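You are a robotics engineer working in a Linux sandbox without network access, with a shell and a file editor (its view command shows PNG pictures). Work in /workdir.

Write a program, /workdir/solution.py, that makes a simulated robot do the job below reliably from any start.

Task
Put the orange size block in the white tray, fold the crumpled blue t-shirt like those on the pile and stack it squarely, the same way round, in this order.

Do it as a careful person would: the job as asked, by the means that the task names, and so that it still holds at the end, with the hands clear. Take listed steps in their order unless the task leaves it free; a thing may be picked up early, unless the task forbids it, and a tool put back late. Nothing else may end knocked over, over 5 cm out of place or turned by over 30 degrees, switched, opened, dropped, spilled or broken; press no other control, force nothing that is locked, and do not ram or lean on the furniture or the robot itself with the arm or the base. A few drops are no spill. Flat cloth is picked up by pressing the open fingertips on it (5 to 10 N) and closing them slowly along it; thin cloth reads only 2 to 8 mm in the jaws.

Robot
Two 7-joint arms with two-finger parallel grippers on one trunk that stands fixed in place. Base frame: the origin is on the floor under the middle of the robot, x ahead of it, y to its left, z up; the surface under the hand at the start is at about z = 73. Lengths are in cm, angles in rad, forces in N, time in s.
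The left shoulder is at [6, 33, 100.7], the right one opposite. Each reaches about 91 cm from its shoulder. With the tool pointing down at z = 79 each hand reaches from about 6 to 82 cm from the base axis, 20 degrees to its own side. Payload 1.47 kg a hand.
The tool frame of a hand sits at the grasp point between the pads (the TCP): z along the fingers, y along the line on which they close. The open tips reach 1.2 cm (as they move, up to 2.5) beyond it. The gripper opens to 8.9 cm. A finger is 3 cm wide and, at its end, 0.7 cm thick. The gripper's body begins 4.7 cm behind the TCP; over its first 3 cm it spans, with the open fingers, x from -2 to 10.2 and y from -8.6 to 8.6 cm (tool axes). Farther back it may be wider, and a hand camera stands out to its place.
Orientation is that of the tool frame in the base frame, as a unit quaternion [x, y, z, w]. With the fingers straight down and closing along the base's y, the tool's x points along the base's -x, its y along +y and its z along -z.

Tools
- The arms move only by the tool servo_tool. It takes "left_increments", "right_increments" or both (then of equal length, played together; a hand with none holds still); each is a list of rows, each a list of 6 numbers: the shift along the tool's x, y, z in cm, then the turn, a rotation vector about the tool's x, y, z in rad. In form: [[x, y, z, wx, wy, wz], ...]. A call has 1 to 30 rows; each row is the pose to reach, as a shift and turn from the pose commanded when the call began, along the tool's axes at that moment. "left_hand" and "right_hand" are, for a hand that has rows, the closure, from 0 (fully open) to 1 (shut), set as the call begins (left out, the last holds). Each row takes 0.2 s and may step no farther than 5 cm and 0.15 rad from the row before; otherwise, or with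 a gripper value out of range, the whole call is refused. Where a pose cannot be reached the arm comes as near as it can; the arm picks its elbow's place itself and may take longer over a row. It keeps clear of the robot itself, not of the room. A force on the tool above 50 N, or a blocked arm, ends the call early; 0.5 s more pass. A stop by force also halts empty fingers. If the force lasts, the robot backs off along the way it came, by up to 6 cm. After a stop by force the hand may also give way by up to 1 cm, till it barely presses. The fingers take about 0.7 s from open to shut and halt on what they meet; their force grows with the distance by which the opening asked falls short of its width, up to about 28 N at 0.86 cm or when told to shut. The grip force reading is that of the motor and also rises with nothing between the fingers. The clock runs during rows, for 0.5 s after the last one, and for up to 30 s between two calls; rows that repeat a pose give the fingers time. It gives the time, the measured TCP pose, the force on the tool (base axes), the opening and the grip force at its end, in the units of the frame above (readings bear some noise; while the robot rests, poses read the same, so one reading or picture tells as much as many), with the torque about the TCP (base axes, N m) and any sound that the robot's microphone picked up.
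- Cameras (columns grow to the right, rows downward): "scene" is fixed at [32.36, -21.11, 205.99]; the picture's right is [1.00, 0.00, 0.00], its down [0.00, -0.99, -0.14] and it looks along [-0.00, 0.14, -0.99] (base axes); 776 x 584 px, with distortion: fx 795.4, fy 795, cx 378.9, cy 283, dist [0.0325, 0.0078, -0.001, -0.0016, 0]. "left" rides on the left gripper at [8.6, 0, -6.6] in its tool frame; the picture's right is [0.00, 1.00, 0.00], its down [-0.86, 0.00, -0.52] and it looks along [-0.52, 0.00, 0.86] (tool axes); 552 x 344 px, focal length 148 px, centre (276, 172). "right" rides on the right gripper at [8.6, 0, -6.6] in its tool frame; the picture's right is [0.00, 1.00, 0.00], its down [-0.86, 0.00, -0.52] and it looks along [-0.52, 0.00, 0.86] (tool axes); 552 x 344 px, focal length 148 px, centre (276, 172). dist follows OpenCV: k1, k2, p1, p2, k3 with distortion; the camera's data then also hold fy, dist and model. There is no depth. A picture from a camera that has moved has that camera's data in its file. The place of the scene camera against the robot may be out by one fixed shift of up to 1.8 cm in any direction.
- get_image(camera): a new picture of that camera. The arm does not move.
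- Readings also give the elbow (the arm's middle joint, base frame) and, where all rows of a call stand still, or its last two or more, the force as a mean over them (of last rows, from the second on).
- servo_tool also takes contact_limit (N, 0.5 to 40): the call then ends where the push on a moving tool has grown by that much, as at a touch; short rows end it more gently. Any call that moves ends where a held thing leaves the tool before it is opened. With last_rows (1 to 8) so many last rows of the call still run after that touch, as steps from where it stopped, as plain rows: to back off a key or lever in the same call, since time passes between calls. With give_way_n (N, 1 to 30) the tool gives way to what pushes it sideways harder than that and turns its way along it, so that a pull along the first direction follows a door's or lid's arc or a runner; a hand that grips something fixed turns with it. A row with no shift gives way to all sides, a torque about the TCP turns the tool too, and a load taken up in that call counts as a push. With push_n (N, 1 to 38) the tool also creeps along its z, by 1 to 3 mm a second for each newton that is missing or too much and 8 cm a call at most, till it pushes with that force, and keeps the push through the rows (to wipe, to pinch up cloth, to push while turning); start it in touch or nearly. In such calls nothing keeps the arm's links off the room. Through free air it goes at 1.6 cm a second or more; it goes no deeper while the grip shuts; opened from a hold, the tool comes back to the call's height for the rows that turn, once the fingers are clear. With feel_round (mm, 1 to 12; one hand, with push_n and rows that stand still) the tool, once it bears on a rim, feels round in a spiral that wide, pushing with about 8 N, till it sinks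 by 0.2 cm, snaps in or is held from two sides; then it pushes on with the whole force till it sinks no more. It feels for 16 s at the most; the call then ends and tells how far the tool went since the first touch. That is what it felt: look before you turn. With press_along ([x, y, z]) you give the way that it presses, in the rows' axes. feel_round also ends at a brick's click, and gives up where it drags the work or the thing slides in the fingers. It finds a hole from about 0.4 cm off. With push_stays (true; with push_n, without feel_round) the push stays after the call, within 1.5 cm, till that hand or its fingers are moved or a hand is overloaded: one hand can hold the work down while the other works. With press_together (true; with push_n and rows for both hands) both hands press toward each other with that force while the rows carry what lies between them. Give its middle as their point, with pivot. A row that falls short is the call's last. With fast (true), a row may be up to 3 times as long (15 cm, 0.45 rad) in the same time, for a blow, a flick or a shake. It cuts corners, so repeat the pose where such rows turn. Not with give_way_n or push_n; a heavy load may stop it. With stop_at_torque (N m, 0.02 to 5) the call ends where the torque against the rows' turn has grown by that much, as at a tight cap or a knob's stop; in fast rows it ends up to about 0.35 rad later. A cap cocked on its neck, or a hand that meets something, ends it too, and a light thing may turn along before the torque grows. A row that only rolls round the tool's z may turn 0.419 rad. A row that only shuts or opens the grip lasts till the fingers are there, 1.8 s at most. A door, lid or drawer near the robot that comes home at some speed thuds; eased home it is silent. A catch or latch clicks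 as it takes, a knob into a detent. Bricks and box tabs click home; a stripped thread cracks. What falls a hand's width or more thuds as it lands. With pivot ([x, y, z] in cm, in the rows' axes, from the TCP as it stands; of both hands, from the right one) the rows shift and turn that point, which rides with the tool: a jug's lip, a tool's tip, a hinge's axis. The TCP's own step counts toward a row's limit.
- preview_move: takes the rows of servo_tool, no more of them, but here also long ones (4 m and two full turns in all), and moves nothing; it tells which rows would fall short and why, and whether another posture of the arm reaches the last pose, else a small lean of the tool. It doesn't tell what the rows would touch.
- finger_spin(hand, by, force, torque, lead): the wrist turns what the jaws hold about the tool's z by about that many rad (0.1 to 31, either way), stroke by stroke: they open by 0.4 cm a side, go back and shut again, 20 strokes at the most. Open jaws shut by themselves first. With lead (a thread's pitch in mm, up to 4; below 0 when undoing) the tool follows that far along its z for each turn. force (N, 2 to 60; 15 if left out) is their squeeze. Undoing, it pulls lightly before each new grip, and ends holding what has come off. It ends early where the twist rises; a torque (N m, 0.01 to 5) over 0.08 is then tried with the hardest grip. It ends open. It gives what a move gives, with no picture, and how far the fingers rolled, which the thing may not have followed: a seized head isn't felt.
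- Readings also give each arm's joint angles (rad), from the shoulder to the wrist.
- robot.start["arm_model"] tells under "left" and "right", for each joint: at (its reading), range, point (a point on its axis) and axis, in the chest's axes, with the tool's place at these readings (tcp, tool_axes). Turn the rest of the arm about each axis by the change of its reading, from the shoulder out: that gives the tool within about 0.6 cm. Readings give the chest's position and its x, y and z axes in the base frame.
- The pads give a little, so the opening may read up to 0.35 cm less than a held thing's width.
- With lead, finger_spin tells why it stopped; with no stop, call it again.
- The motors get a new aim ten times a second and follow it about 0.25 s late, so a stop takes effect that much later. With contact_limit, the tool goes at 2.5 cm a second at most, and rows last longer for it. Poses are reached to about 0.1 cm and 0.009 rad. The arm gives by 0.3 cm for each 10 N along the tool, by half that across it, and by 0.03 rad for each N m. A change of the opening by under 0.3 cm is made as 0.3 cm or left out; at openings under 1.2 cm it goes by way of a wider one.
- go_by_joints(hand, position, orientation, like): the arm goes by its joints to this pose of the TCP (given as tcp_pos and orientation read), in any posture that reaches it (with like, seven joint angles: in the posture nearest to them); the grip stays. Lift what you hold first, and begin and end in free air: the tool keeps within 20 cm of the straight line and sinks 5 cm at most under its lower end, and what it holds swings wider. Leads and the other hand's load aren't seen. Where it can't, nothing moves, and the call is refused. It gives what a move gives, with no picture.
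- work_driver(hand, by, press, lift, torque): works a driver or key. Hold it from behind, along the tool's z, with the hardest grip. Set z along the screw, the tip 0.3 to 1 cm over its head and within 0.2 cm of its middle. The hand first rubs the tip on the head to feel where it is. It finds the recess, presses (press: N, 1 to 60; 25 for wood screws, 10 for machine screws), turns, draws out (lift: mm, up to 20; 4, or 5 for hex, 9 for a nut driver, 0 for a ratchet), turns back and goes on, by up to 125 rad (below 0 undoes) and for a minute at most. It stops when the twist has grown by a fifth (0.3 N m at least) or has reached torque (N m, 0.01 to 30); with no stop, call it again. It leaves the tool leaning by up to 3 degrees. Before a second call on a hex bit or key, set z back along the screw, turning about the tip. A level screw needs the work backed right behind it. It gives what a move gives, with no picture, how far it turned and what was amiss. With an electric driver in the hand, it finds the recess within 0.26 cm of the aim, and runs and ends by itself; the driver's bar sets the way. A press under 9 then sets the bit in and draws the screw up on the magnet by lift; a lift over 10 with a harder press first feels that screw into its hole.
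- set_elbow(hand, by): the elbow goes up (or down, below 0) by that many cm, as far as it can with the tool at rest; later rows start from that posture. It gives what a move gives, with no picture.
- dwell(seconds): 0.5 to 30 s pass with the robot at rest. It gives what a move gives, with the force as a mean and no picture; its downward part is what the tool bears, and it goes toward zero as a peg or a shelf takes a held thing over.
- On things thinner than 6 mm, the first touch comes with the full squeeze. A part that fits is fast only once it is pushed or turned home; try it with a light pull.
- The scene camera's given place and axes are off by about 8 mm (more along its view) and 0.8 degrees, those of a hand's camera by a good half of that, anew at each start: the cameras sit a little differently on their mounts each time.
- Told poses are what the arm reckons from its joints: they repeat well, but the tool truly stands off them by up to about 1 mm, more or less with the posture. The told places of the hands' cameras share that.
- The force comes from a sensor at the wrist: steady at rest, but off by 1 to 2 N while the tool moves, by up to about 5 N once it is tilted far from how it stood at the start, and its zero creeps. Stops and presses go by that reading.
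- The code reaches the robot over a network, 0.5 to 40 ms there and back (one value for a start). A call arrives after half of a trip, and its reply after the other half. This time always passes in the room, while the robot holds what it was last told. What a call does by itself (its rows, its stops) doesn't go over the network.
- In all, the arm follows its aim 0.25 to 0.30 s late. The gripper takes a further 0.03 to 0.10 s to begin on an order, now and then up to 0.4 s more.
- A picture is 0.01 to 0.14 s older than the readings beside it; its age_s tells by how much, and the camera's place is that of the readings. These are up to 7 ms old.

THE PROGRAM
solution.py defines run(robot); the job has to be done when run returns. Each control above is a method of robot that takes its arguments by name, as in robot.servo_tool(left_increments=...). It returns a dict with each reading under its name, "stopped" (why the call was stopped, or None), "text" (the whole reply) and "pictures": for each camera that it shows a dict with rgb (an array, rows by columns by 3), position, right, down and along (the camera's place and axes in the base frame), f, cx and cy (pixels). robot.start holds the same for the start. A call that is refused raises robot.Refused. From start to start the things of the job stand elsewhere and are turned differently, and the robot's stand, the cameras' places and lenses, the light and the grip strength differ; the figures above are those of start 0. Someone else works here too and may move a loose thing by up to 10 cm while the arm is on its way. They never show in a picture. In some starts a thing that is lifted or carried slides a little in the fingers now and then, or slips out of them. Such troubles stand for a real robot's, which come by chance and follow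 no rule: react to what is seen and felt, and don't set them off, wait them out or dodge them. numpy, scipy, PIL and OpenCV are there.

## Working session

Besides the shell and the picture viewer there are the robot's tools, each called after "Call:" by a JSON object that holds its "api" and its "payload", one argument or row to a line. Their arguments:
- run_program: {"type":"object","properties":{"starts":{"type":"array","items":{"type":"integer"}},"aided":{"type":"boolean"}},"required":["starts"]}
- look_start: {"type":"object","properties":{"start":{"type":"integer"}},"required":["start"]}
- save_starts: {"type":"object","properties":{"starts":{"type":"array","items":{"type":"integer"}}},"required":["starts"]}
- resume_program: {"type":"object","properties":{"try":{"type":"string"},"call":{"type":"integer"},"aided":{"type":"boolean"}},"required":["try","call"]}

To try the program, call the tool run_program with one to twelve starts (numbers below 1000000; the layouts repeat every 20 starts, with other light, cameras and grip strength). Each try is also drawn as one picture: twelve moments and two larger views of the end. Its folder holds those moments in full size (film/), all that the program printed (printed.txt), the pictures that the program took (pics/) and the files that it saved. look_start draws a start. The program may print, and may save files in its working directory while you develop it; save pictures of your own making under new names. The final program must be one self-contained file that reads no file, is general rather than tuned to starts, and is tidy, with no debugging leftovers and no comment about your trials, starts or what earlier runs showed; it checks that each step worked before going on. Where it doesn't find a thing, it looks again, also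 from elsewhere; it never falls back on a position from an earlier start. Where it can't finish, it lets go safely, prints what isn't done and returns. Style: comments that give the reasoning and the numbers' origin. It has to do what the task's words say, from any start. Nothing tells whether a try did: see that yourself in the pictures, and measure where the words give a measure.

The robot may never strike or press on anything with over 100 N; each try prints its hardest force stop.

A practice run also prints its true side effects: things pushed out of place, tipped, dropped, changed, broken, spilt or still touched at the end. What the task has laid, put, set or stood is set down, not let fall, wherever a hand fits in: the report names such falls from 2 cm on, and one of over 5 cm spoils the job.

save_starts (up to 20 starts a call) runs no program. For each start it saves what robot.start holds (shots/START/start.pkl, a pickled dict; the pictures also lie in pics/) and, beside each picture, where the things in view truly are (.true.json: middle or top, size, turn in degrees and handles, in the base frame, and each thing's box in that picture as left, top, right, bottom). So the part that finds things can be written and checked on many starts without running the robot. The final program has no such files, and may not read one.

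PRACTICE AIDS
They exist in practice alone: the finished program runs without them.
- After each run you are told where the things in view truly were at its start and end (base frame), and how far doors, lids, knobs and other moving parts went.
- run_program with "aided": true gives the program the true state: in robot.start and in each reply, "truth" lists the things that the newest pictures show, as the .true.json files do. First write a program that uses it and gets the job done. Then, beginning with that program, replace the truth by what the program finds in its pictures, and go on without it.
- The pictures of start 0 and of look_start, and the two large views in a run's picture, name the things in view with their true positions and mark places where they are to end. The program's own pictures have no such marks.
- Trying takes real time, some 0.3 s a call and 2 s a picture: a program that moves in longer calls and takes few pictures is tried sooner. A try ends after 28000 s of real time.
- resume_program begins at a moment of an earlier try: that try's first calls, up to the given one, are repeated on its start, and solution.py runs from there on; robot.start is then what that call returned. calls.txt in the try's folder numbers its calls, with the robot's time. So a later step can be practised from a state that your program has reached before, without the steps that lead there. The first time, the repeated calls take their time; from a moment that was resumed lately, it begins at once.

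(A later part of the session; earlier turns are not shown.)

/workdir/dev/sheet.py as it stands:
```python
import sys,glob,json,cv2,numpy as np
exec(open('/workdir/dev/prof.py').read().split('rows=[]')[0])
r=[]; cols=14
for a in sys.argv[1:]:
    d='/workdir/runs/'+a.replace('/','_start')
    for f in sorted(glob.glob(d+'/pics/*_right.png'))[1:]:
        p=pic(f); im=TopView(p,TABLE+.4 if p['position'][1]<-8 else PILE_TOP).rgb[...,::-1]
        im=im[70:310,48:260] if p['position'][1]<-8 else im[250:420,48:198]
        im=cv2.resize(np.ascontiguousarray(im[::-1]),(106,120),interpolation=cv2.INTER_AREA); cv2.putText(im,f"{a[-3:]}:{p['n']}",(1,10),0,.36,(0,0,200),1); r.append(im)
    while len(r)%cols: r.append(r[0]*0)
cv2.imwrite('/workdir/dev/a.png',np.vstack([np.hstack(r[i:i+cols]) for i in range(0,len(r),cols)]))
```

Call:
{"api": "run_program", "payload": {
  "starts": [124,125,126,127,128,129,130,131,132,133,134,135],
  "aided": false
}}

```text
start 124: the program ran to its end; ended at 253 s after 111 calls; force stops 0; side effects: none; picture: runs/040_start124/film.png
truly, at the start (base frame, cm): orange size block middle [35.4, 9.0, 78.6], turned -88.0 degrees; team tee tray top [60.3, 10.2, 73.4], turned -90.0 degrees; blue t-shirt middle [47.5, -31.4, 76.2], its own corners (two of the hem, then the upper outer ends) [[48.5, -27.1, 73.1], [50.4, -32.0, 73.2], [48.7, -42.7, 73.1], [42.1, -27.6, 73.1]], the middle of its top edge [47.3, -34.9, 77.3], 19% lying open; folded blue t-shirt middle [40.0, 9.3, 76.1], turned -91.0 degrees; folded blue t-shirt middle [39.9, 8.4, 74.0], turned -93.0 degrees; white tray middle [60.3, 10.2, 74.1], turned -90.0 degrees
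truly, at the end (base frame, cm): orange size block middle [59.7, 10.4, 74.8], turned -88.0 degrees; team tee tray top [60.3, 10.2, 73.4], turned -90.0 degrees; blue t-shirt middle [38.5, 8.7, 78.7], its own corners (two of the hem, then the upper outer ends) [[41.5, 16.2, 77.3], [42.6, 2.8, 78.1], [44.4, 6.0, 77.3], [44.1, 10.1, 78.1]], the middle of its top edge [51.7, 9.2, 77.3], 30% lying open; folded blue t-shirt middle [40.0, 9.3, 76.1], turned -91.0 degrees; folded blue t-shirt middle [39.9, 8.4, 74.0], turned -93.0 degrees; white tray middle [60.3, 10.2, 74.1], turned -90.0 degrees

start 125: the program ran to its end; ended at 242 s after 101 calls; force stops 0; side effects: none; picture: runs/040_start125/film.png
truly, at the start (base frame, cm): orange size block middle [35.5, 7.0, 78.6], turned -90.0 degrees; team tee tray top [60.3, 10.2, 73.4], turned -90.0 degrees; blue t-shirt middle [48.0, -34.2, 76.2], its own corners (two of the hem, then the upper outer ends) [[47.1, -38.5, 73.1], [45.2, -33.6, 73.2], [46.8, -22.9, 73.1], [53.5, -38.0, 73.1]], the middle of its top edge [48.3, -30.7, 77.3], 20% lying open; white tray middle [60.3, 10.2, 74.1], turned -90.0 degrees; folded blue t-shirt middle [40.1, 7.1, 76.1], turned -93.0 degrees; folded blue t-shirt middle [39.9, 6.0, 74.0], turned -96.0 degrees
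truly, at the end (base frame, cm): orange size block middle [60.8, 10.2, 74.8], turned -92.0 degrees; team tee tray top [60.3, 10.2, 73.4], turned -90.0 degrees; blue t-shirt middle [38.5, 6.9, 78.5], its own corners (two of the hem, then the upper outer ends) [[48.7, 10.6, 77.6], [43.5, -1.3, 79.0], [41.9, 5.7, 77.8], [39.7, 8.5, 78.3]], the middle of its top edge [49.7, 6.3, 77.6], 28% lying open; folded blue t-shirt middle [40.1, 7.1, 76.1], turned -93.0 degrees; folded blue t-shirt middle [39.9, 6.0, 74.0], turned -96.0 degrees; white tray middle [60.3, 10.2, 74.1], turned -90.0 degrees

start 126: the program ran to its end; ended at 639 s after 265 calls; force stops 0; side effects: none; picture: runs/040_start126/film.png
truly, at the start (base frame, cm): orange size block middle [34.6, 7.4, 78.6], turned -85.0 degrees; team tee tray top [60.3, 10.2, 73.4], turned -90.0 degrees; blue t-shirt middle [47.7, -33.7, 76.2], its own corners (two of the hem, then the upper outer ends) [[56.2, -32.3, 73.2], [48.5, -34.2, 73.1], [42.9, -23.9, 73.1], [53.4, -41.1, 73.1]], the middle of its top edge [38.7, -31.0, 73.2], 20% lying open; folded blue t-shirt middle [39.2, 8.0, 76.1], turned -88.0 degrees; folded blue t-shirt middle [39.2, 7.2, 74.0], turned -91.0 degrees; white tray middle [60.3, 10.2, 74.1], turned -90.0 degrees
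truly, at the end (base frame, cm): orange size block middle [60.0, 10.2, 74.8], turned -88.0 degrees; team tee tray top [60.3, 10.2, 73.4], turned -90.0 degrees; blue t-shirt middle [37.9, 8.0, 78.7], its own corners (two of the hem, then the upper outer ends) [[47.8, 12.5, 77.7], [43.1, 2.5, 77.7], [43.9, 7.5, 78.2], [40.1, 8.1, 78.8]], the middle of its top edge [49.7, 8.7, 77.3], 27% lying open; folded blue t-shirt middle [39.2, 8.0, 76.1], turned -88.0 degrees; folded blue t-shirt middle [39.2, 7.2, 74.0], turned -91.0 degrees; white tray middle [60.3, 10.2, 74.1], turned -90.0 degrees

start 127: the program ran to its end; ended at 277 s after 119 calls; force stops 0; side effects: none; picture: runs/040_start127/film.png
truly, at the start (base frame, cm): orange size block middle [35.6, 9.5, 78.6], turned -90.0 degrees; team tee tray top [60.3, 10.2, 73.4], turned -90.0 degrees; blue t-shirt middle [47.5, -31.4, 76.2], its own corners (two of the hem, then the upper outer ends) [[48.5, -27.1, 73.1], [50.4, -32.0, 73.2], [48.7, -42.7, 73.1], [42.1, -27.6, 73.1]], the middle of its top edge [47.3, -34.9, 77.3], 19% lying open; folded blue t-shirt middle [40.2, 9.7, 76.1], turned -92.0 degrees; folded blue t-shirt middle [40.1, 8.6, 74.0], turned -95.0 degrees; white tray middle [60.3, 10.2, 74.1], turned -90.0 degrees
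truly, at the end (base frame, cm): orange size block middle [60.0, 10.7, 74.8], turned -88.0 degrees; team tee tray top [60.3, 10.2, 73.4], turned -90.0 degrees; blue t-shirt middle [38.4, 9.7, 78.7], its own corners (two of the hem, then the upper outer ends) [[45.6, 14.1, 77.9], [44.7, 4.8, 77.7], [43.7, 8.6, 77.2], [42.5, 9.2, 77.6]], the middle of its top edge [50.1, 9.6, 77.3], 29% lying open; folded blue t-shirt middle [40.2, 9.7, 76.1], turned -92.0 degrees; folded blue t-shirt middle [40.1, 8.6, 74.0], turned -95.0 degrees; white tray middle [60.3, 10.2, 74.1], turned -90.0 degrees

start 128: the program ran to its end; ended at 602 s after 244 calls; force stops 1, the hardest at 50 N; side effects: none; picture: runs/040_start128/film.png
truly, at the start (base frame, cm): orange size block middle [35.9, 5.5, 78.6], turned -83.0 degrees; team tee tray top [60.3, 10.2, 73.4], turned -90.0 degrees; blue t-shirt middle [48.0, -34.2, 76.2], its own corners (two of the hem, then the upper outer ends) [[47.1, -38.5, 73.1], [45.2, -33.6, 73.2], [46.8, -22.9, 73.1], [53.5, -38.0, 73.1]], the middle of its top edge [48.3, -30.7, 77.3], 20% lying open; folded blue t-shirt middle [40.5, 6.3, 76.1], turned -85.0 degrees; folded blue t-shirt middle [40.7, 5.7, 74.0], turned -88.0 degrees; white tray middle [60.3, 10.2, 74.1], turned -90.0 degrees; notepad middle [42.3, -72.8, 77.1], turned -95.0 degrees
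truly, at the end (base frame, cm): orange size block middle [60.3, 10.2, 74.8], turned -92.0 degrees; team tee tray top [60.3, 10.2, 73.4], turned -90.0 degrees; blue t-shirt middle [38.3, 6.1, 78.6], its own corners (two of the hem, then the upper outer ends) [[45.0, 11.2, 77.9], [42.9, 1.1, 78.0], [44.4, 5.3, 77.2], [42.6, 6.6, 78.2]], the middle of its top edge [50.9, 7.3, 77.3], 29% lying open; folded blue t-shirt middle [40.5, 6.3, 76.1], turned -85.0 degrees; folded blue t-shirt middle [40.7, 5.7, 74.0], turned -88.0 degrees; white tray middle [60.3, 10.2, 74.1], turned -90.0 degrees

start 129: the program ran to its end; ended at 279 s after 114 calls; force stops 0; side effects: none; picture: runs/040_start129/film.png
truly, at the start (base frame, cm): orange size block middle [35.9, 9.2, 78.6], turned -85.0 degrees; team tee tray top [60.3, 10.2, 73.4], turned -90.0 degrees; blue t-shirt middle [47.7, -33.7, 76.2], its own corners (two of the hem, then the upper outer ends) [[56.2, -32.3, 73.2], [48.5, -34.2, 73.1], [42.9, -23.9, 73.1], [53.4, -41.1, 73.1]], the middle of its top edge [38.7, -31.0, 73.2], 20% lying open; folded blue t-shirt middle [40.6, 9.8, 76.1], turned -88.0 degrees; folded blue t-shirt middle [40.5, 9.0, 74.0], turned -90.0 degrees; white tray middle [60.3, 10.2, 74.1], turned -90.0 degrees
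truly, at the end (base frame, cm): orange size block middle [58.9, 11.3, 74.8], turned -87.0 degrees; team tee tray top [59.9, 10.2, 73.4], turned -90.0 degrees; blue t-shirt middle [39.8, 9.6, 78.5], its own corners (two of the hem, then the upper outer ends) [[49.3, 15.9, 77.8], [49.9, 3.8, 78.4], [44.0, 10.6, 78.3], [44.7, 7.6, 78.1]], the middle of its top edge [51.0, 9.4, 77.3], 28% lying open; folded blue t-shirt middle [40.6, 9.8, 76.1], turned -88.0 degrees; folded blue t-shirt middle [40.5, 9.0, 74.0], turned -90.0 degrees; white tray middle [59.9, 10.2, 74.1], turned -90.0 degrees

start 130: the program ran to its end; ended at 246 s after 102 calls; force stops 0; side effects: none; picture: runs/040_start130/film.png
truly, at the start (base frame, cm): orange size block middle [35.1, 8.7, 78.6], turned -84.0 degrees; team tee tray top [60.3, 10.2, 73.4], turned -90.0 degrees; blue t-shirt middle [47.5, -31.4, 76.2], its own corners (two of the hem, then the upper outer ends) [[48.5, -27.1, 73.1], [50.4, -32.0, 73.2], [48.7, -42.7, 73.1], [42.1, -27.6, 73.1]], the middle of its top edge [47.3, -34.9, 77.3], 19% lying open; folded blue t-shirt middle [39.7, 9.3, 76.1], turned -87.0 degrees; folded blue t-shirt middle [39.8, 8.6, 74.0], turned -90.0 degrees; white tray middle [60.3, 10.2, 74.1], turned -90.0 degrees
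truly, at the end (base frame, cm): orange size block middle [60.6, 9.3, 74.8], turned -92.0 degrees; team tee tray top [60.3, 10.2, 73.4], turned -90.0 degrees; blue t-shirt middle [37.7, 9.6, 78.6], its own corners (two of the hem, then the upper outer ends) [[46.7, 15.8, 77.3], [40.9, 4.4, 78.8], [43.2, 9.1, 77.7], [43.1, 11.2, 78.3]], the middle of its top edge [49.3, 9.7, 77.8], 27% lying open; folded blue t-shirt middle [39.7, 9.3, 76.1], turned -87.0 degrees; folded blue t-shirt middle [39.8, 8.6, 74.0], turned -90.0 degrees; white tray middle [60.3, 10.2, 74.1], turned -90.0 degrees

start 131: the program ran to its end; ended at 588 s after 239 calls; force stops 0; side effects: none; picture: runs/040_start131/film.png
truly, at the start (base frame, cm): orange size block middle [35.4, 8.9, 78.6], turned -89.0 degrees; team tee tray top [60.3, 10.2, 73.4], turned -90.0 degrees; blue t-shirt middle [48.0, -34.2, 76.2], its own corners (two of the hem, then the upper outer ends) [[47.1, -38.5, 73.1], [45.2, -33.6, 73.2], [46.8, -22.9, 73.1], [53.5, -38.0, 73.1]], the middle of its top edge [48.3, -30.7, 77.3], 20% lying open; folded blue t-shirt middle [40.0, 9.2, 76.1], turned -92.0 degrees; folded blue t-shirt middle [39.9, 8.1, 74.0], turned -95.0 degrees; white tray middle [60.3, 10.2, 74.1], turned -90.0 degrees; notepad middle [42.3, -72.8, 77.1], turned -95.0 degrees; green shorts middle [81.9, -21.3, 76.5], its own corners (two of the hem, then the upper outer ends) [[77.1, -20.0, 73.1], [77.7, -31.9, 73.1], [88.7, -32.9, 73.5], [90.9, -18.1, 73.2]], the middle of its top edge [84.1, -28.8, 73.1], 17% lying open
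truly, at the end (base frame, cm): orange size block middle [61.0, 9.9, 74.8], turned -88.0 degrees; team tee tray top [60.3, 10.2, 73.4], turned -90.0 degrees; blue t-shirt middle [38.2, 9.2, 78.6], its own corners (two of the hem, then the upper outer ends) [[43.6, 15.8, 77.4], [44.3, 4.1, 77.6], [44.3, 7.0, 77.4], [43.5, 9.8, 77.9]], the middle of its top edge [50.4, 8.8, 77.4], 30% lying open; folded blue t-shirt middle [40.0, 9.2, 76.1], turned -92.0 degrees; folded blue t-shirt middle [39.9, 8.1, 74.0], turned -95.0 degrees; white tray middle [60.3, 10.2, 74.1], turned -90.0 degrees

start 132: the program ran to its end; ended at 226 s after 91 calls; force stops 0; side effects: none; picture: runs/040_start132/film.png
truly, at the start (base frame, cm): orange size block middle [35.4, 9.1, 78.6], turned -89.0 degrees; team tee tray top [60.3, 10.2, 73.4], turned -90.0 degrees; blue t-shirt middle [47.9, -31.9, 76.2], its own corners (two of the hem, then the upper outer ends) [[39.4, -33.4, 73.2], [47.1, -31.5, 73.1], [52.7, -41.7, 73.1], [42.2, -24.5, 73.1]], the middle of its top edge [56.9, -34.7, 73.2], 21% lying open; folded blue t-shirt middle [40.1, 9.4, 76.1], turned -92.0 degrees; folded blue t-shirt middle [39.9, 8.3, 74.0], turned -94.0 degrees; white tray middle [60.3, 10.2, 74.1], turned -90.0 degrees
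truly, at the end (base frame, cm): orange size block middle [60.5, 9.8, 74.8], turned -88.0 degrees; team tee tray top [60.3, 10.2, 73.4], turned -90.0 degrees; blue t-shirt middle [38.6, 9.3, 78.5], its own corners (two of the hem, then the upper outer ends) [[45.9, 12.8, 77.9], [45.2, 2.3, 77.7], [42.7, 7.1, 78.3], [42.4, 10.1, 78.4]], the middle of its top edge [50.2, 8.3, 77.3], 30% lying open; folded blue t-shirt middle [40.1, 9.4, 76.1], turned -92.0 degrees; folded blue t-shirt middle [39.9, 8.3, 74.0], turned -94.0 degrees; white tray middle [60.3, 10.2, 74.1], turned -90.0 degrees

start 133: the program ran to its end; ended at 212 s after 93 calls; force stops 0; side effects: none; picture: runs/040_start133/film.png
truly, at the start (base frame, cm): orange size block middle [35.3, 3.2, 78.6], turned -84.0 degrees; team tee tray top [60.3, 10.2, 73.4], turned -90.0 degrees; blue t-shirt middle [47.9, -31.9, 76.2], its own corners (two of the hem, then the upper outer ends) [[39.4, -33.4, 73.2], [47.1, -31.5, 73.1], [52.7, -41.7, 73.1], [42.2, -24.5, 73.1]], the middle of its top edge [56.9, -34.7, 73.2], 21% lying open; folded blue t-shirt middle [39.9, 3.9, 76.1], turned -86.0 degrees; folded blue t-shirt middle [40.1, 3.2, 74.0], turned -89.0 degrees; white tray middle [60.3, 10.2, 74.1], turned -90.0 degrees
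truly, at the end (base frame, cm): orange size block middle [59.5, 10.2, 74.8], turned -88.0 degrees; team tee tray top [60.3, 10.2, 73.4], turned -90.0 degrees; blue t-shirt middle [38.6, 3.8, 78.6], its own corners (two of the hem, then the upper outer ends) [[47.8, 9.9, 78.2], [44.9, -0.8, 77.8], [43.1, 2.2, 78.4], [41.8, 3.7, 78.3]], the middle of its top edge [50.2, 4.6, 77.3], 29% lying open; folded blue t-shirt middle [39.9, 3.9, 76.1], turned -86.0 degrees; folded blue t-shirt middle [40.1, 3.2, 74.0], turned -89.0 degrees; white tray middle [60.3, 10.2, 74.1], turned -90.0 degrees

start 134: the program ran to its end; ended at 1173 s after 464 calls; force stops 0; side effects: none; picture: runs/040_start134/film.png
truly, at the start (base frame, cm): orange size block middle [34.9, 6.1, 78.6], turned -86.0 degrees; team tee tray top [60.3, 10.2, 73.4], turned -90.0 degrees; blue t-shirt middle [48.0, -34.2, 76.2], its own corners (two of the hem, then the upper outer ends) [[47.1, -38.5, 73.1], [45.2, -33.6, 73.2], [46.8, -22.9, 73.1], [53.5, -38.0, 73.1]], the middle of its top edge [48.3, -30.7, 77.3], 20% lying open; folded blue t-shirt middle [39.5, 6.6, 76.1], turned -88.0 degrees; folded blue t-shirt middle [39.4, 5.8, 74.0], turned -91.0 degrees; white tray middle [60.3, 10.2, 74.1], turned -90.0 degrees
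truly, at the end (base frame, cm): orange size block middle [60.6, 10.1, 74.8], turned -92.0 degrees; team tee tray top [60.3, 10.2, 73.4], turned -90.0 degrees; blue t-shirt middle [37.4, 6.0, 78.8], its own corners (two of the hem, then the upper outer ends) [[43.4, 8.0, 77.7], [42.8, 3.5, 78.3], [44.1, 3.4, 78.2], [42.5, 6.6, 79.8]], the middle of its top edge [49.3, 6.7, 77.3], 27% lying open; folded blue t-shirt middle [39.5, 6.6, 76.1], turned -88.0 degrees; folded blue t-shirt middle [39.4, 5.8, 74.0], turned -91.0 degrees; white tray middle [60.3, 10.2, 74.1], turned -90.0 degrees

start 135: the program ran to its end; ended at 314 s after 125 calls; force stops 0; side effects: none; picture: runs/040_start135/film.png
truly, at the start (base frame, cm): orange size block middle [35.8, 10.2, 78.6], turned -86.0 degrees; team tee tray top [60.3, 10.2, 73.4], turned -90.0 degrees; blue t-shirt middle [48.1, -34.2, 76.2], its own corners (two of the hem, then the upper outer ends) [[47.1, -38.5, 73.1], [45.2, -33.6, 73.2], [46.9, -22.9, 73.1], [53.5, -38.0, 73.1]], the middle of its top edge [48.3, -30.7, 77.3], 20% lying open; folded blue t-shirt middle [40.4, 10.7, 76.1], turned -89.0 degrees; folded blue t-shirt middle [40.3, 9.9, 74.0], turned -91.0 degrees; white tray middle [60.3, 10.2, 74.1], turned -90.0 degrees
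truly, at the end (base frame, cm): orange size block middle [60.1, 10.0, 74.8], turned -88.0 degrees; team tee tray top [60.3, 10.2, 73.4], turned -90.0 degrees; blue t-shirt middle [38.3, 10.9, 78.7], its own corners (two of the hem, then the upper outer ends) [[44.0, 13.0, 77.6], [42.4, 5.6, 77.4], [44.7, 11.8, 78.1], [42.5, 8.6, 77.5]], the middle of its top edge [50.8, 11.4, 77.3], 29% lying open; folded blue t-shirt middle [40.4, 10.7, 76.1], turned -89.0 degrees; folded blue t-shirt middle [40.3, 9.9, 74.0], turned -91.0 degrees; white tray middle [60.3, 10.2, 74.1], turned -90.0 degrees
```

```bash
cd /workdir; cp solution.py dev/final_040.py; for d in runs/040_*; do echo $d "[$(cat $d/printed.txt)]"; done; python3 dev/prof.py 040 | head -24; python3 dev/sheet.py 040/126 040/128 040/131 040/134; cp dev/a.png dev/b.png; python3 dev/fin.py 040; grep -v "servo_tool$\|get_image$\|go_by_joints$" runs/040_*/calls.txt | cut -c1-300
```

```text
runs/040_start124 []
runs/040_start125 []
runs/040_start126 []
runs/040_start127 []
runs/040_start128 []
runs/040_start129 []
runs/040_start130 []
runs/040_start131 []
runs/040_start132 []
runs/040_start133 []
runs/040_start134 []
runs/040_start135 []
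040_start124 last strip [15.4 15.5 16.8] final [17.7 19.2 17.2] w 19.2 medw 18.2 beyond 0.7 max-med [0.3 0.6] tip 0.7 fill 0.87
040_start125 last strip [17.2 17.2 17.9] final [19.  19.5 17.3] w 19.5 medw 19.0 beyond 1.0 max-med [0.1 0.5] tip 0.7 fill 0.88
040_start126      strip [18.  17.2 16.5] final [20.3 18.5 16.8] w 20.3 medw 18.6 beyond 1.5 max-med [0.5 1.3] tip 1.3 fill 0.85
040_start126 last strip [16.8 16.  15.2] final [17.5 17.7 16. ] w 17.8 medw 17.4 beyond 0.4 max-med [0.1 0.2] tip 0.3 fill 0.89
040_start127 last strip [17.5 17.7 16.8] final [19.5 18.8 17.5] w 19.5 medw 18.7 beyond 0.7 max-med [0.5 0.4] tip 0.7 fill 0.87
040_start128      strip [18.8 17.  16.5] final [19.6 20.6 18.1] w 20.5 medw 19.7 beyond 1.5 max-med [0.5 0.3] tip 0.8 fill 0.86
040_start128 last strip [16.5 17.2 16.8] final [18.3 18.8 17.1] w 19.0 medw 18.1 beyond 1.4 max-med [0.4 0.4] tip 0.6 fill 0.87
040_start129 last strip [16.8 16.8 17. ] final [20.  18.8 16.8] w 19.8 medw 18.5 beyond 0.8 max-med [0.5 0.8] tip 0.8 fill 0.86
040_start130 last strip [16.2 16.2 16. ] final [19.3 18.8 16.3] w 20.0 medw 18.4 beyond 1.1 max-med [0.9 0.7] tip 1.1 fill 0.83
040_start131      strip [15.  16.2 17.8] final [18.  19.5 16.7] w 19.4 medw 18.1 beyond 1.4 max-med [0.9 0.4] tip 1.0 fill 0.85
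040_start131 last strip [16.8 17.5 17.8] final [20.5 19.7 18. ] w 20.5 medw 19.3 beyond 1.2 max-med [0.8 0.4] tip 0.9 fill 0.87
040_start132 last strip [17.2 17.5 17. ] final [18.5 19.  17.5] w 19.4 medw 18.7 beyond 0.6 max-med [0.2 0.5] tip 0.6 fill 0.87
040_start133 last strip [17.7 17.2 16.8] final [19.8 18.8 17. ] w 19.7 medw 18.6 beyond 0.9 max-med [0.4 0.7] tip 0.8 fill 0.86
040_start134      strip [18.  16.8 16.5] final [18.5 19.5 16.5] w 20.3 medw 18.5 beyond 0.9 max-med [1.2 0.6] tip 1.2 fill 0.84
040_start134      strip [17.8 17.2 18. ] final [19.5 19.5 17.5] w 20.1 medw 19.1 beyond 1.5 max-med [0.2 0.9] tip 1.2 fill 0.85
040_start134 last strip [17.  17.  16.8] final [17.5 17.8 16.2] w 17.6 medw 17.5 beyond 0.7 max-med [0.1 0.1] tip 0.4 fill 0.91
040_start135 last strip [17.2 16.8 15.8] final [18.3 18.5 17. ] w 18.8 medw 18.3 beyond 1.2 max-med [0.3 0.3] tip 0.5 fill 0.88
[17.05 16.89 16.8  18.93 19.   17.03 19.5  18.5   0.46  0.53  0.86  9.18
  9.43  8.52  9.75  9.57  8.5 ]
[0.91 0.57 0.73 0.94 0.69 0.57 0.83 0.57 0.32 0.28 0.02 0.58 0.55 0.41
 0.71 0.42 0.34]
[[ 1.    0.61 -0.12  0.45  0.19  0.3   0.37  0.5 ]
 [ 0.61  1.    0.4   0.57  0.15  0.51  0.32  0.5 ]
 [-0.12  0.4   1.    0.33  0.54  0.52  0.39  0.48]
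040_start124 along -0.8..23.1 (len 23.9) across -9.8..9.4 (w 19.2) tip 0.7 print [10.5  0.1]
040_start125 along 0.8..24.0 (len 23.2) across -9.0..10.5 (w 19.5) tip 0.6 print [11.6 -0.3]
040_start126 along 0.5..23.4 (len 22.9) across -8.9..8.9 (w 17.8) tip 0.3 print [11.3 -0.1]
040_start127 along 0.3..23.6 (len 23.3) across -10.2..9.3 (w 19.5) tip 0.7 print [11.3 -0.1]
040_start128 along 0.3..24.2 (len 24.0) across -9.5..9.5 (w 19.0) tip 0.6 print [11.  -0.3]
040_start129 along 0.1..23.0 (len 22.9) across -9.7..10.2 (w 19.8) tip 0.8 print [11.5  0.2]
040_start130 along 1.4..24.2 (len 22.8) across -10.3..9.7 (w 20.0) tip 1.1 print [12.1 -0.5]
040_start131 along 0.1..24.1 (len 24.0) across -10.3..10.2 (w 20.5) tip 0.9 print [11.1 -0.2]
040_start132 along 0.3..23.4 (len 23.1) across -9.5..9.8 (w 19.3) tip 0.6 print [10.9 -0.5]
040_start133 along 0.6..23.5 (len 22.9) across -9.4..10.4 (w 19.7) tip 0.8 print [11.1 -0.2]
040_start134 along 1.3..23.6 (len 22.3) across -8.5..9.1 (w 17.6) tip 0.3 print [12.1 -0.4]
040_start135 along 0.5..24.0 (len 23.5) across -9.8..9.0 (w 18.8) tip 0.5 print [11.3 -0.1]
```

View /workdir/dev/a.png

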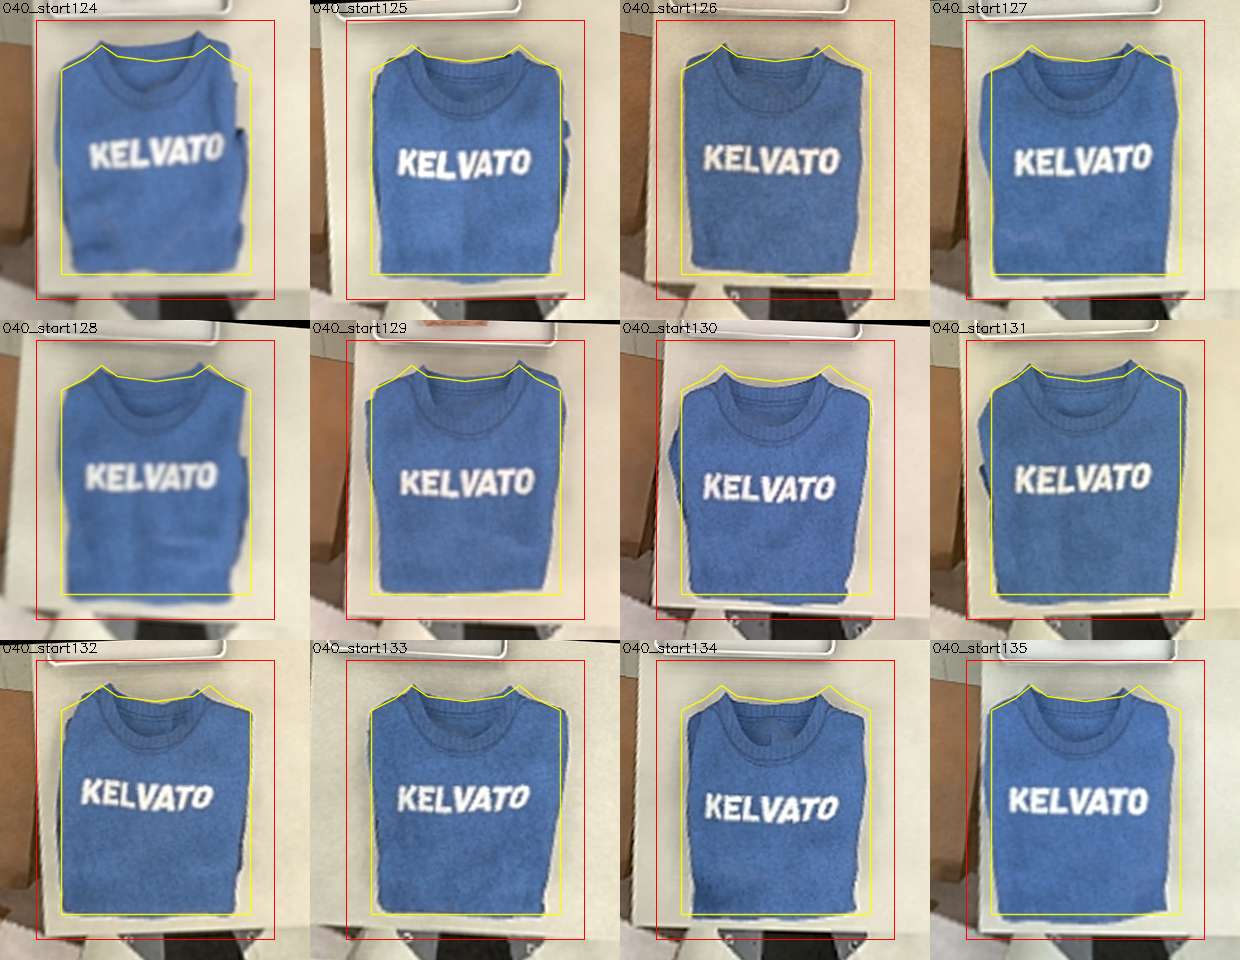

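View /workdir/dev/b.png

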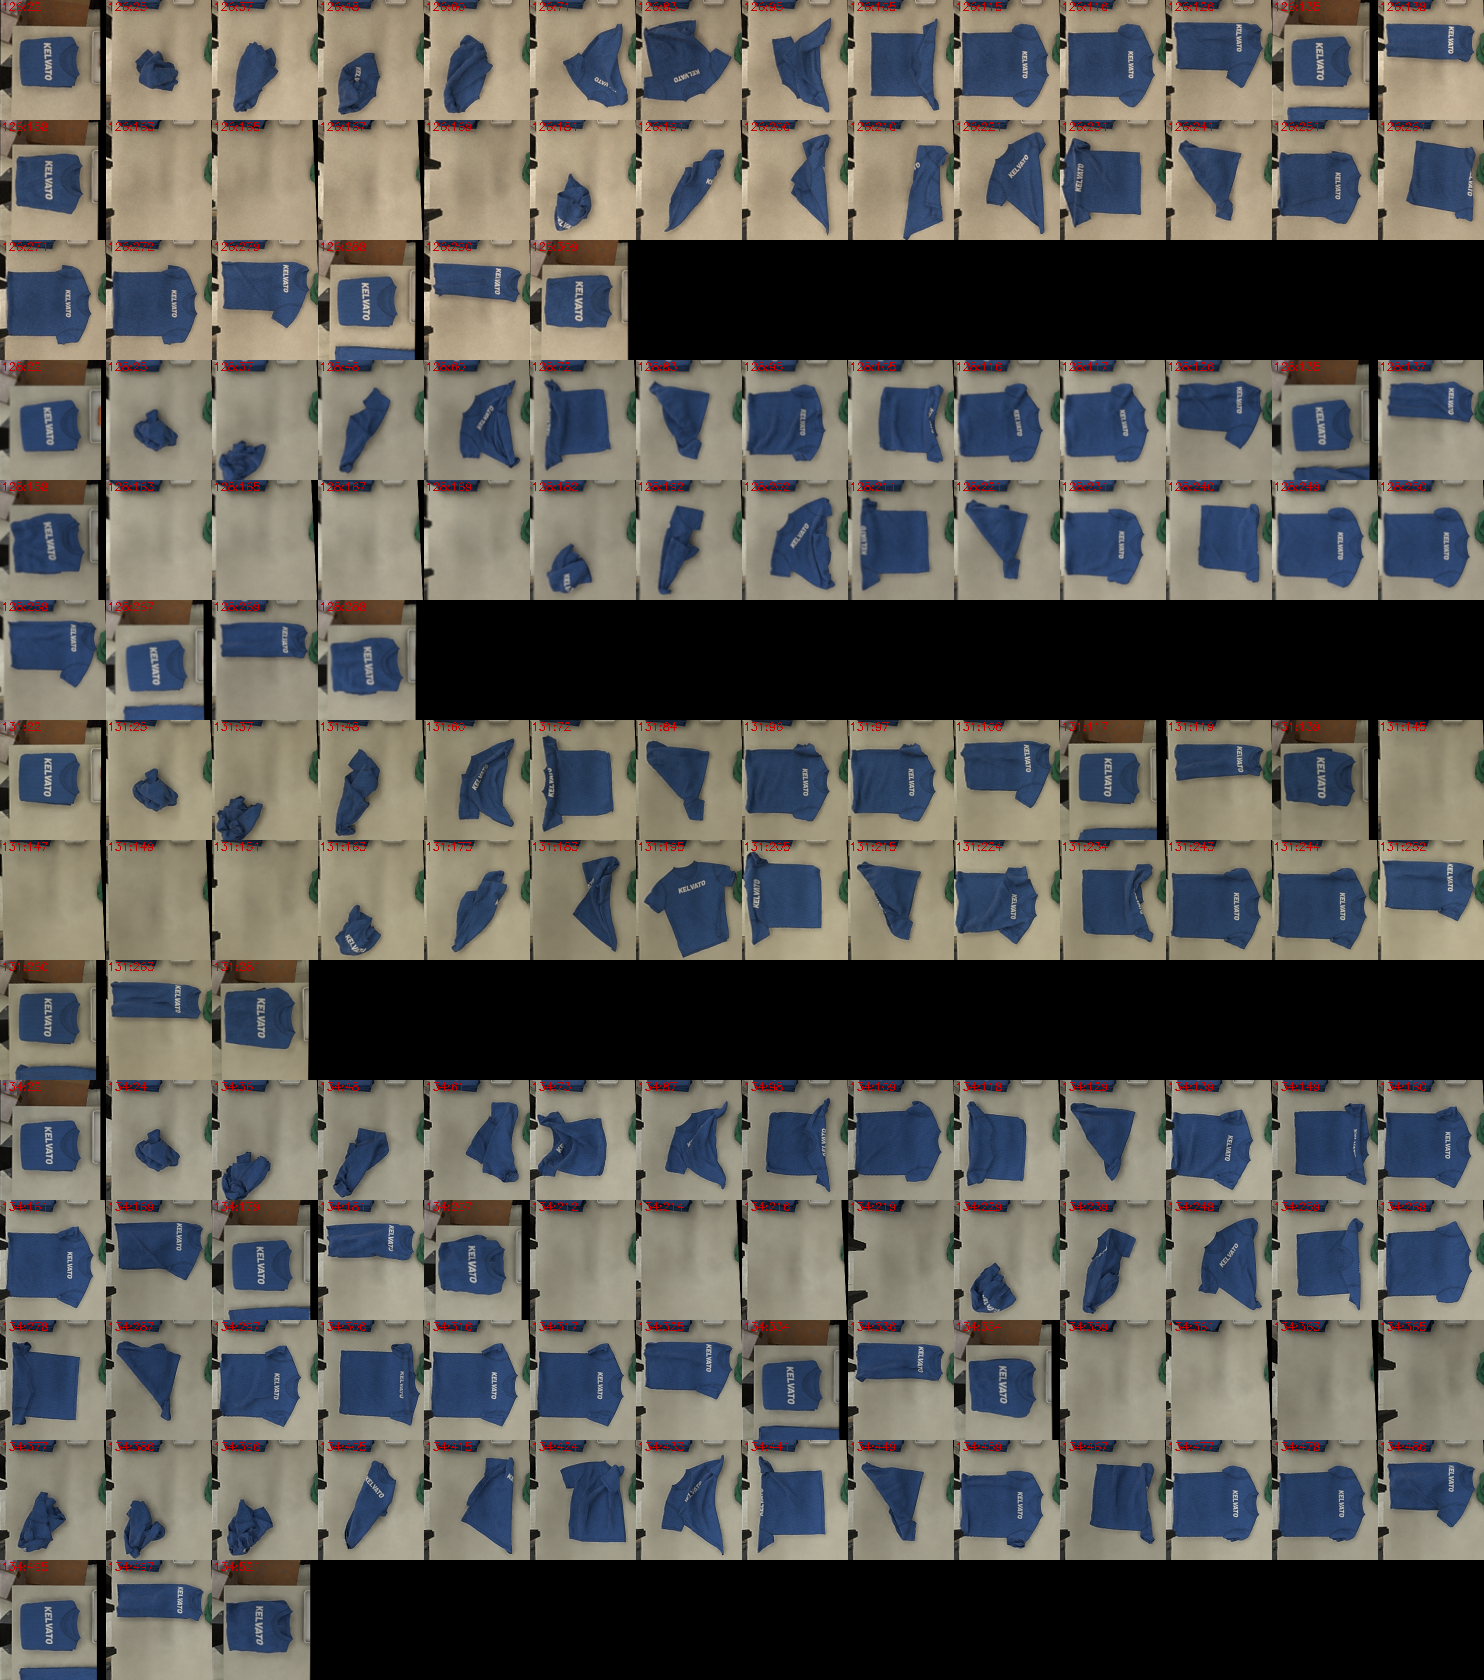

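View /workdir/runs/040_start128/film.png

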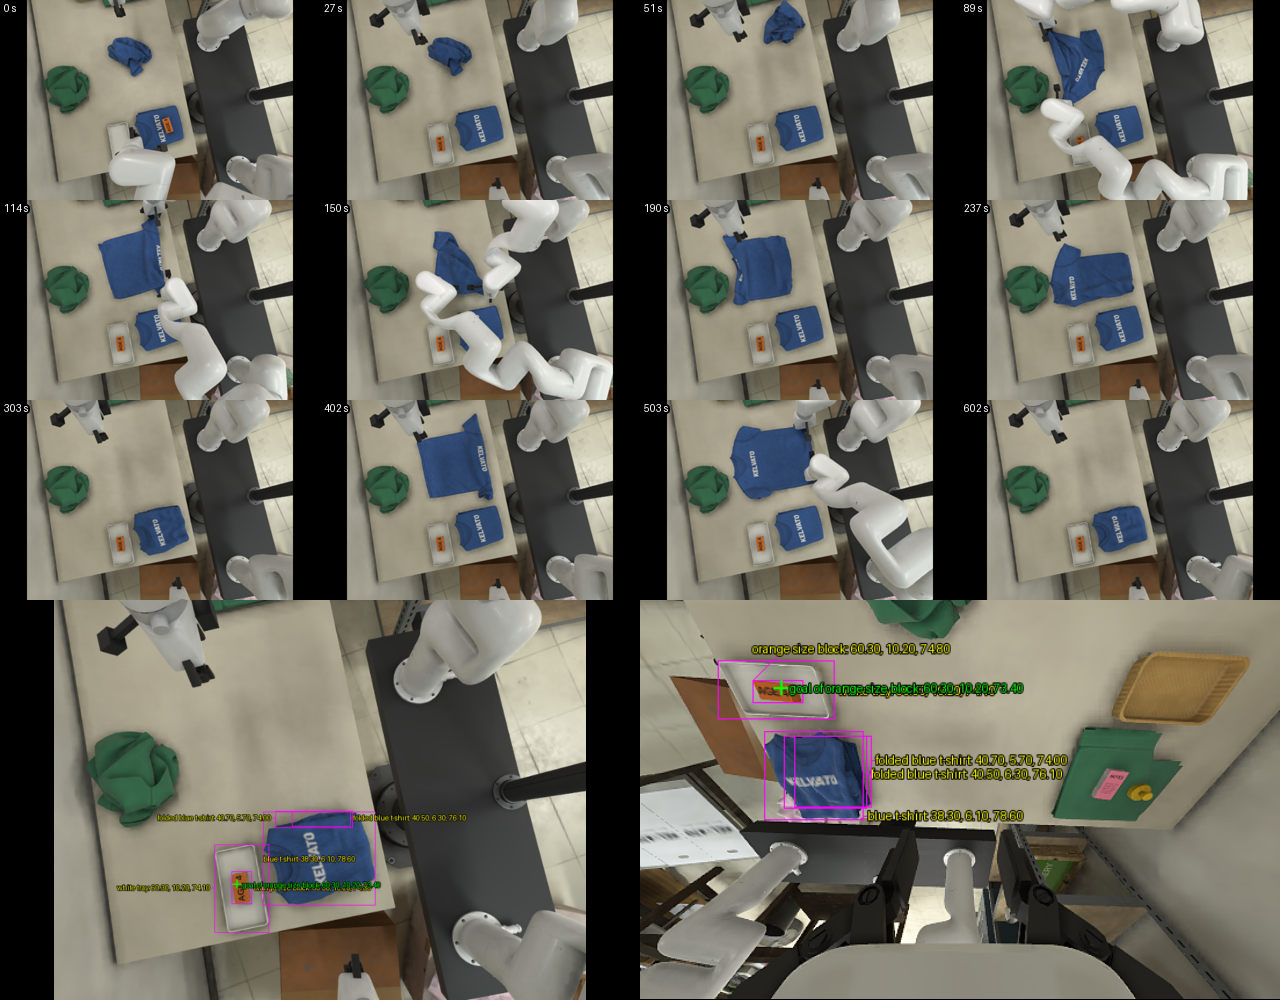

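```bash
cd /workdir; cmp solution.py runs/040_start128/solution.py && echo same-as-tested; grep -nE "open\(|imread|imwrite|pickle|truth|note\(|# dev|trial|print\(" solution.py; grep -n "^import\|^from" solution.py
```

```text
same-as-tested
277:    def find_print(self, frame):
726:        face_down = turns_over if view.find_print(frame) is not None else not turns_over and shirt.area > 1100
737:            if flat and view.find_print(flat) is not None:
896:        chest = TopView(picture, PILE_TOP + 3).find_print(self.pile)
941:        print('Not done:', left_over)
9:from contextlib import suppress
10:from itertools import takewhile
12:import cv2
13:import numpy as np
14:from scipy.ndimage import gaussian_filter1d, map_coordinates
15:from scipy.optimize import least_squares
16:from scipy.spatial.transform import Rotation
```

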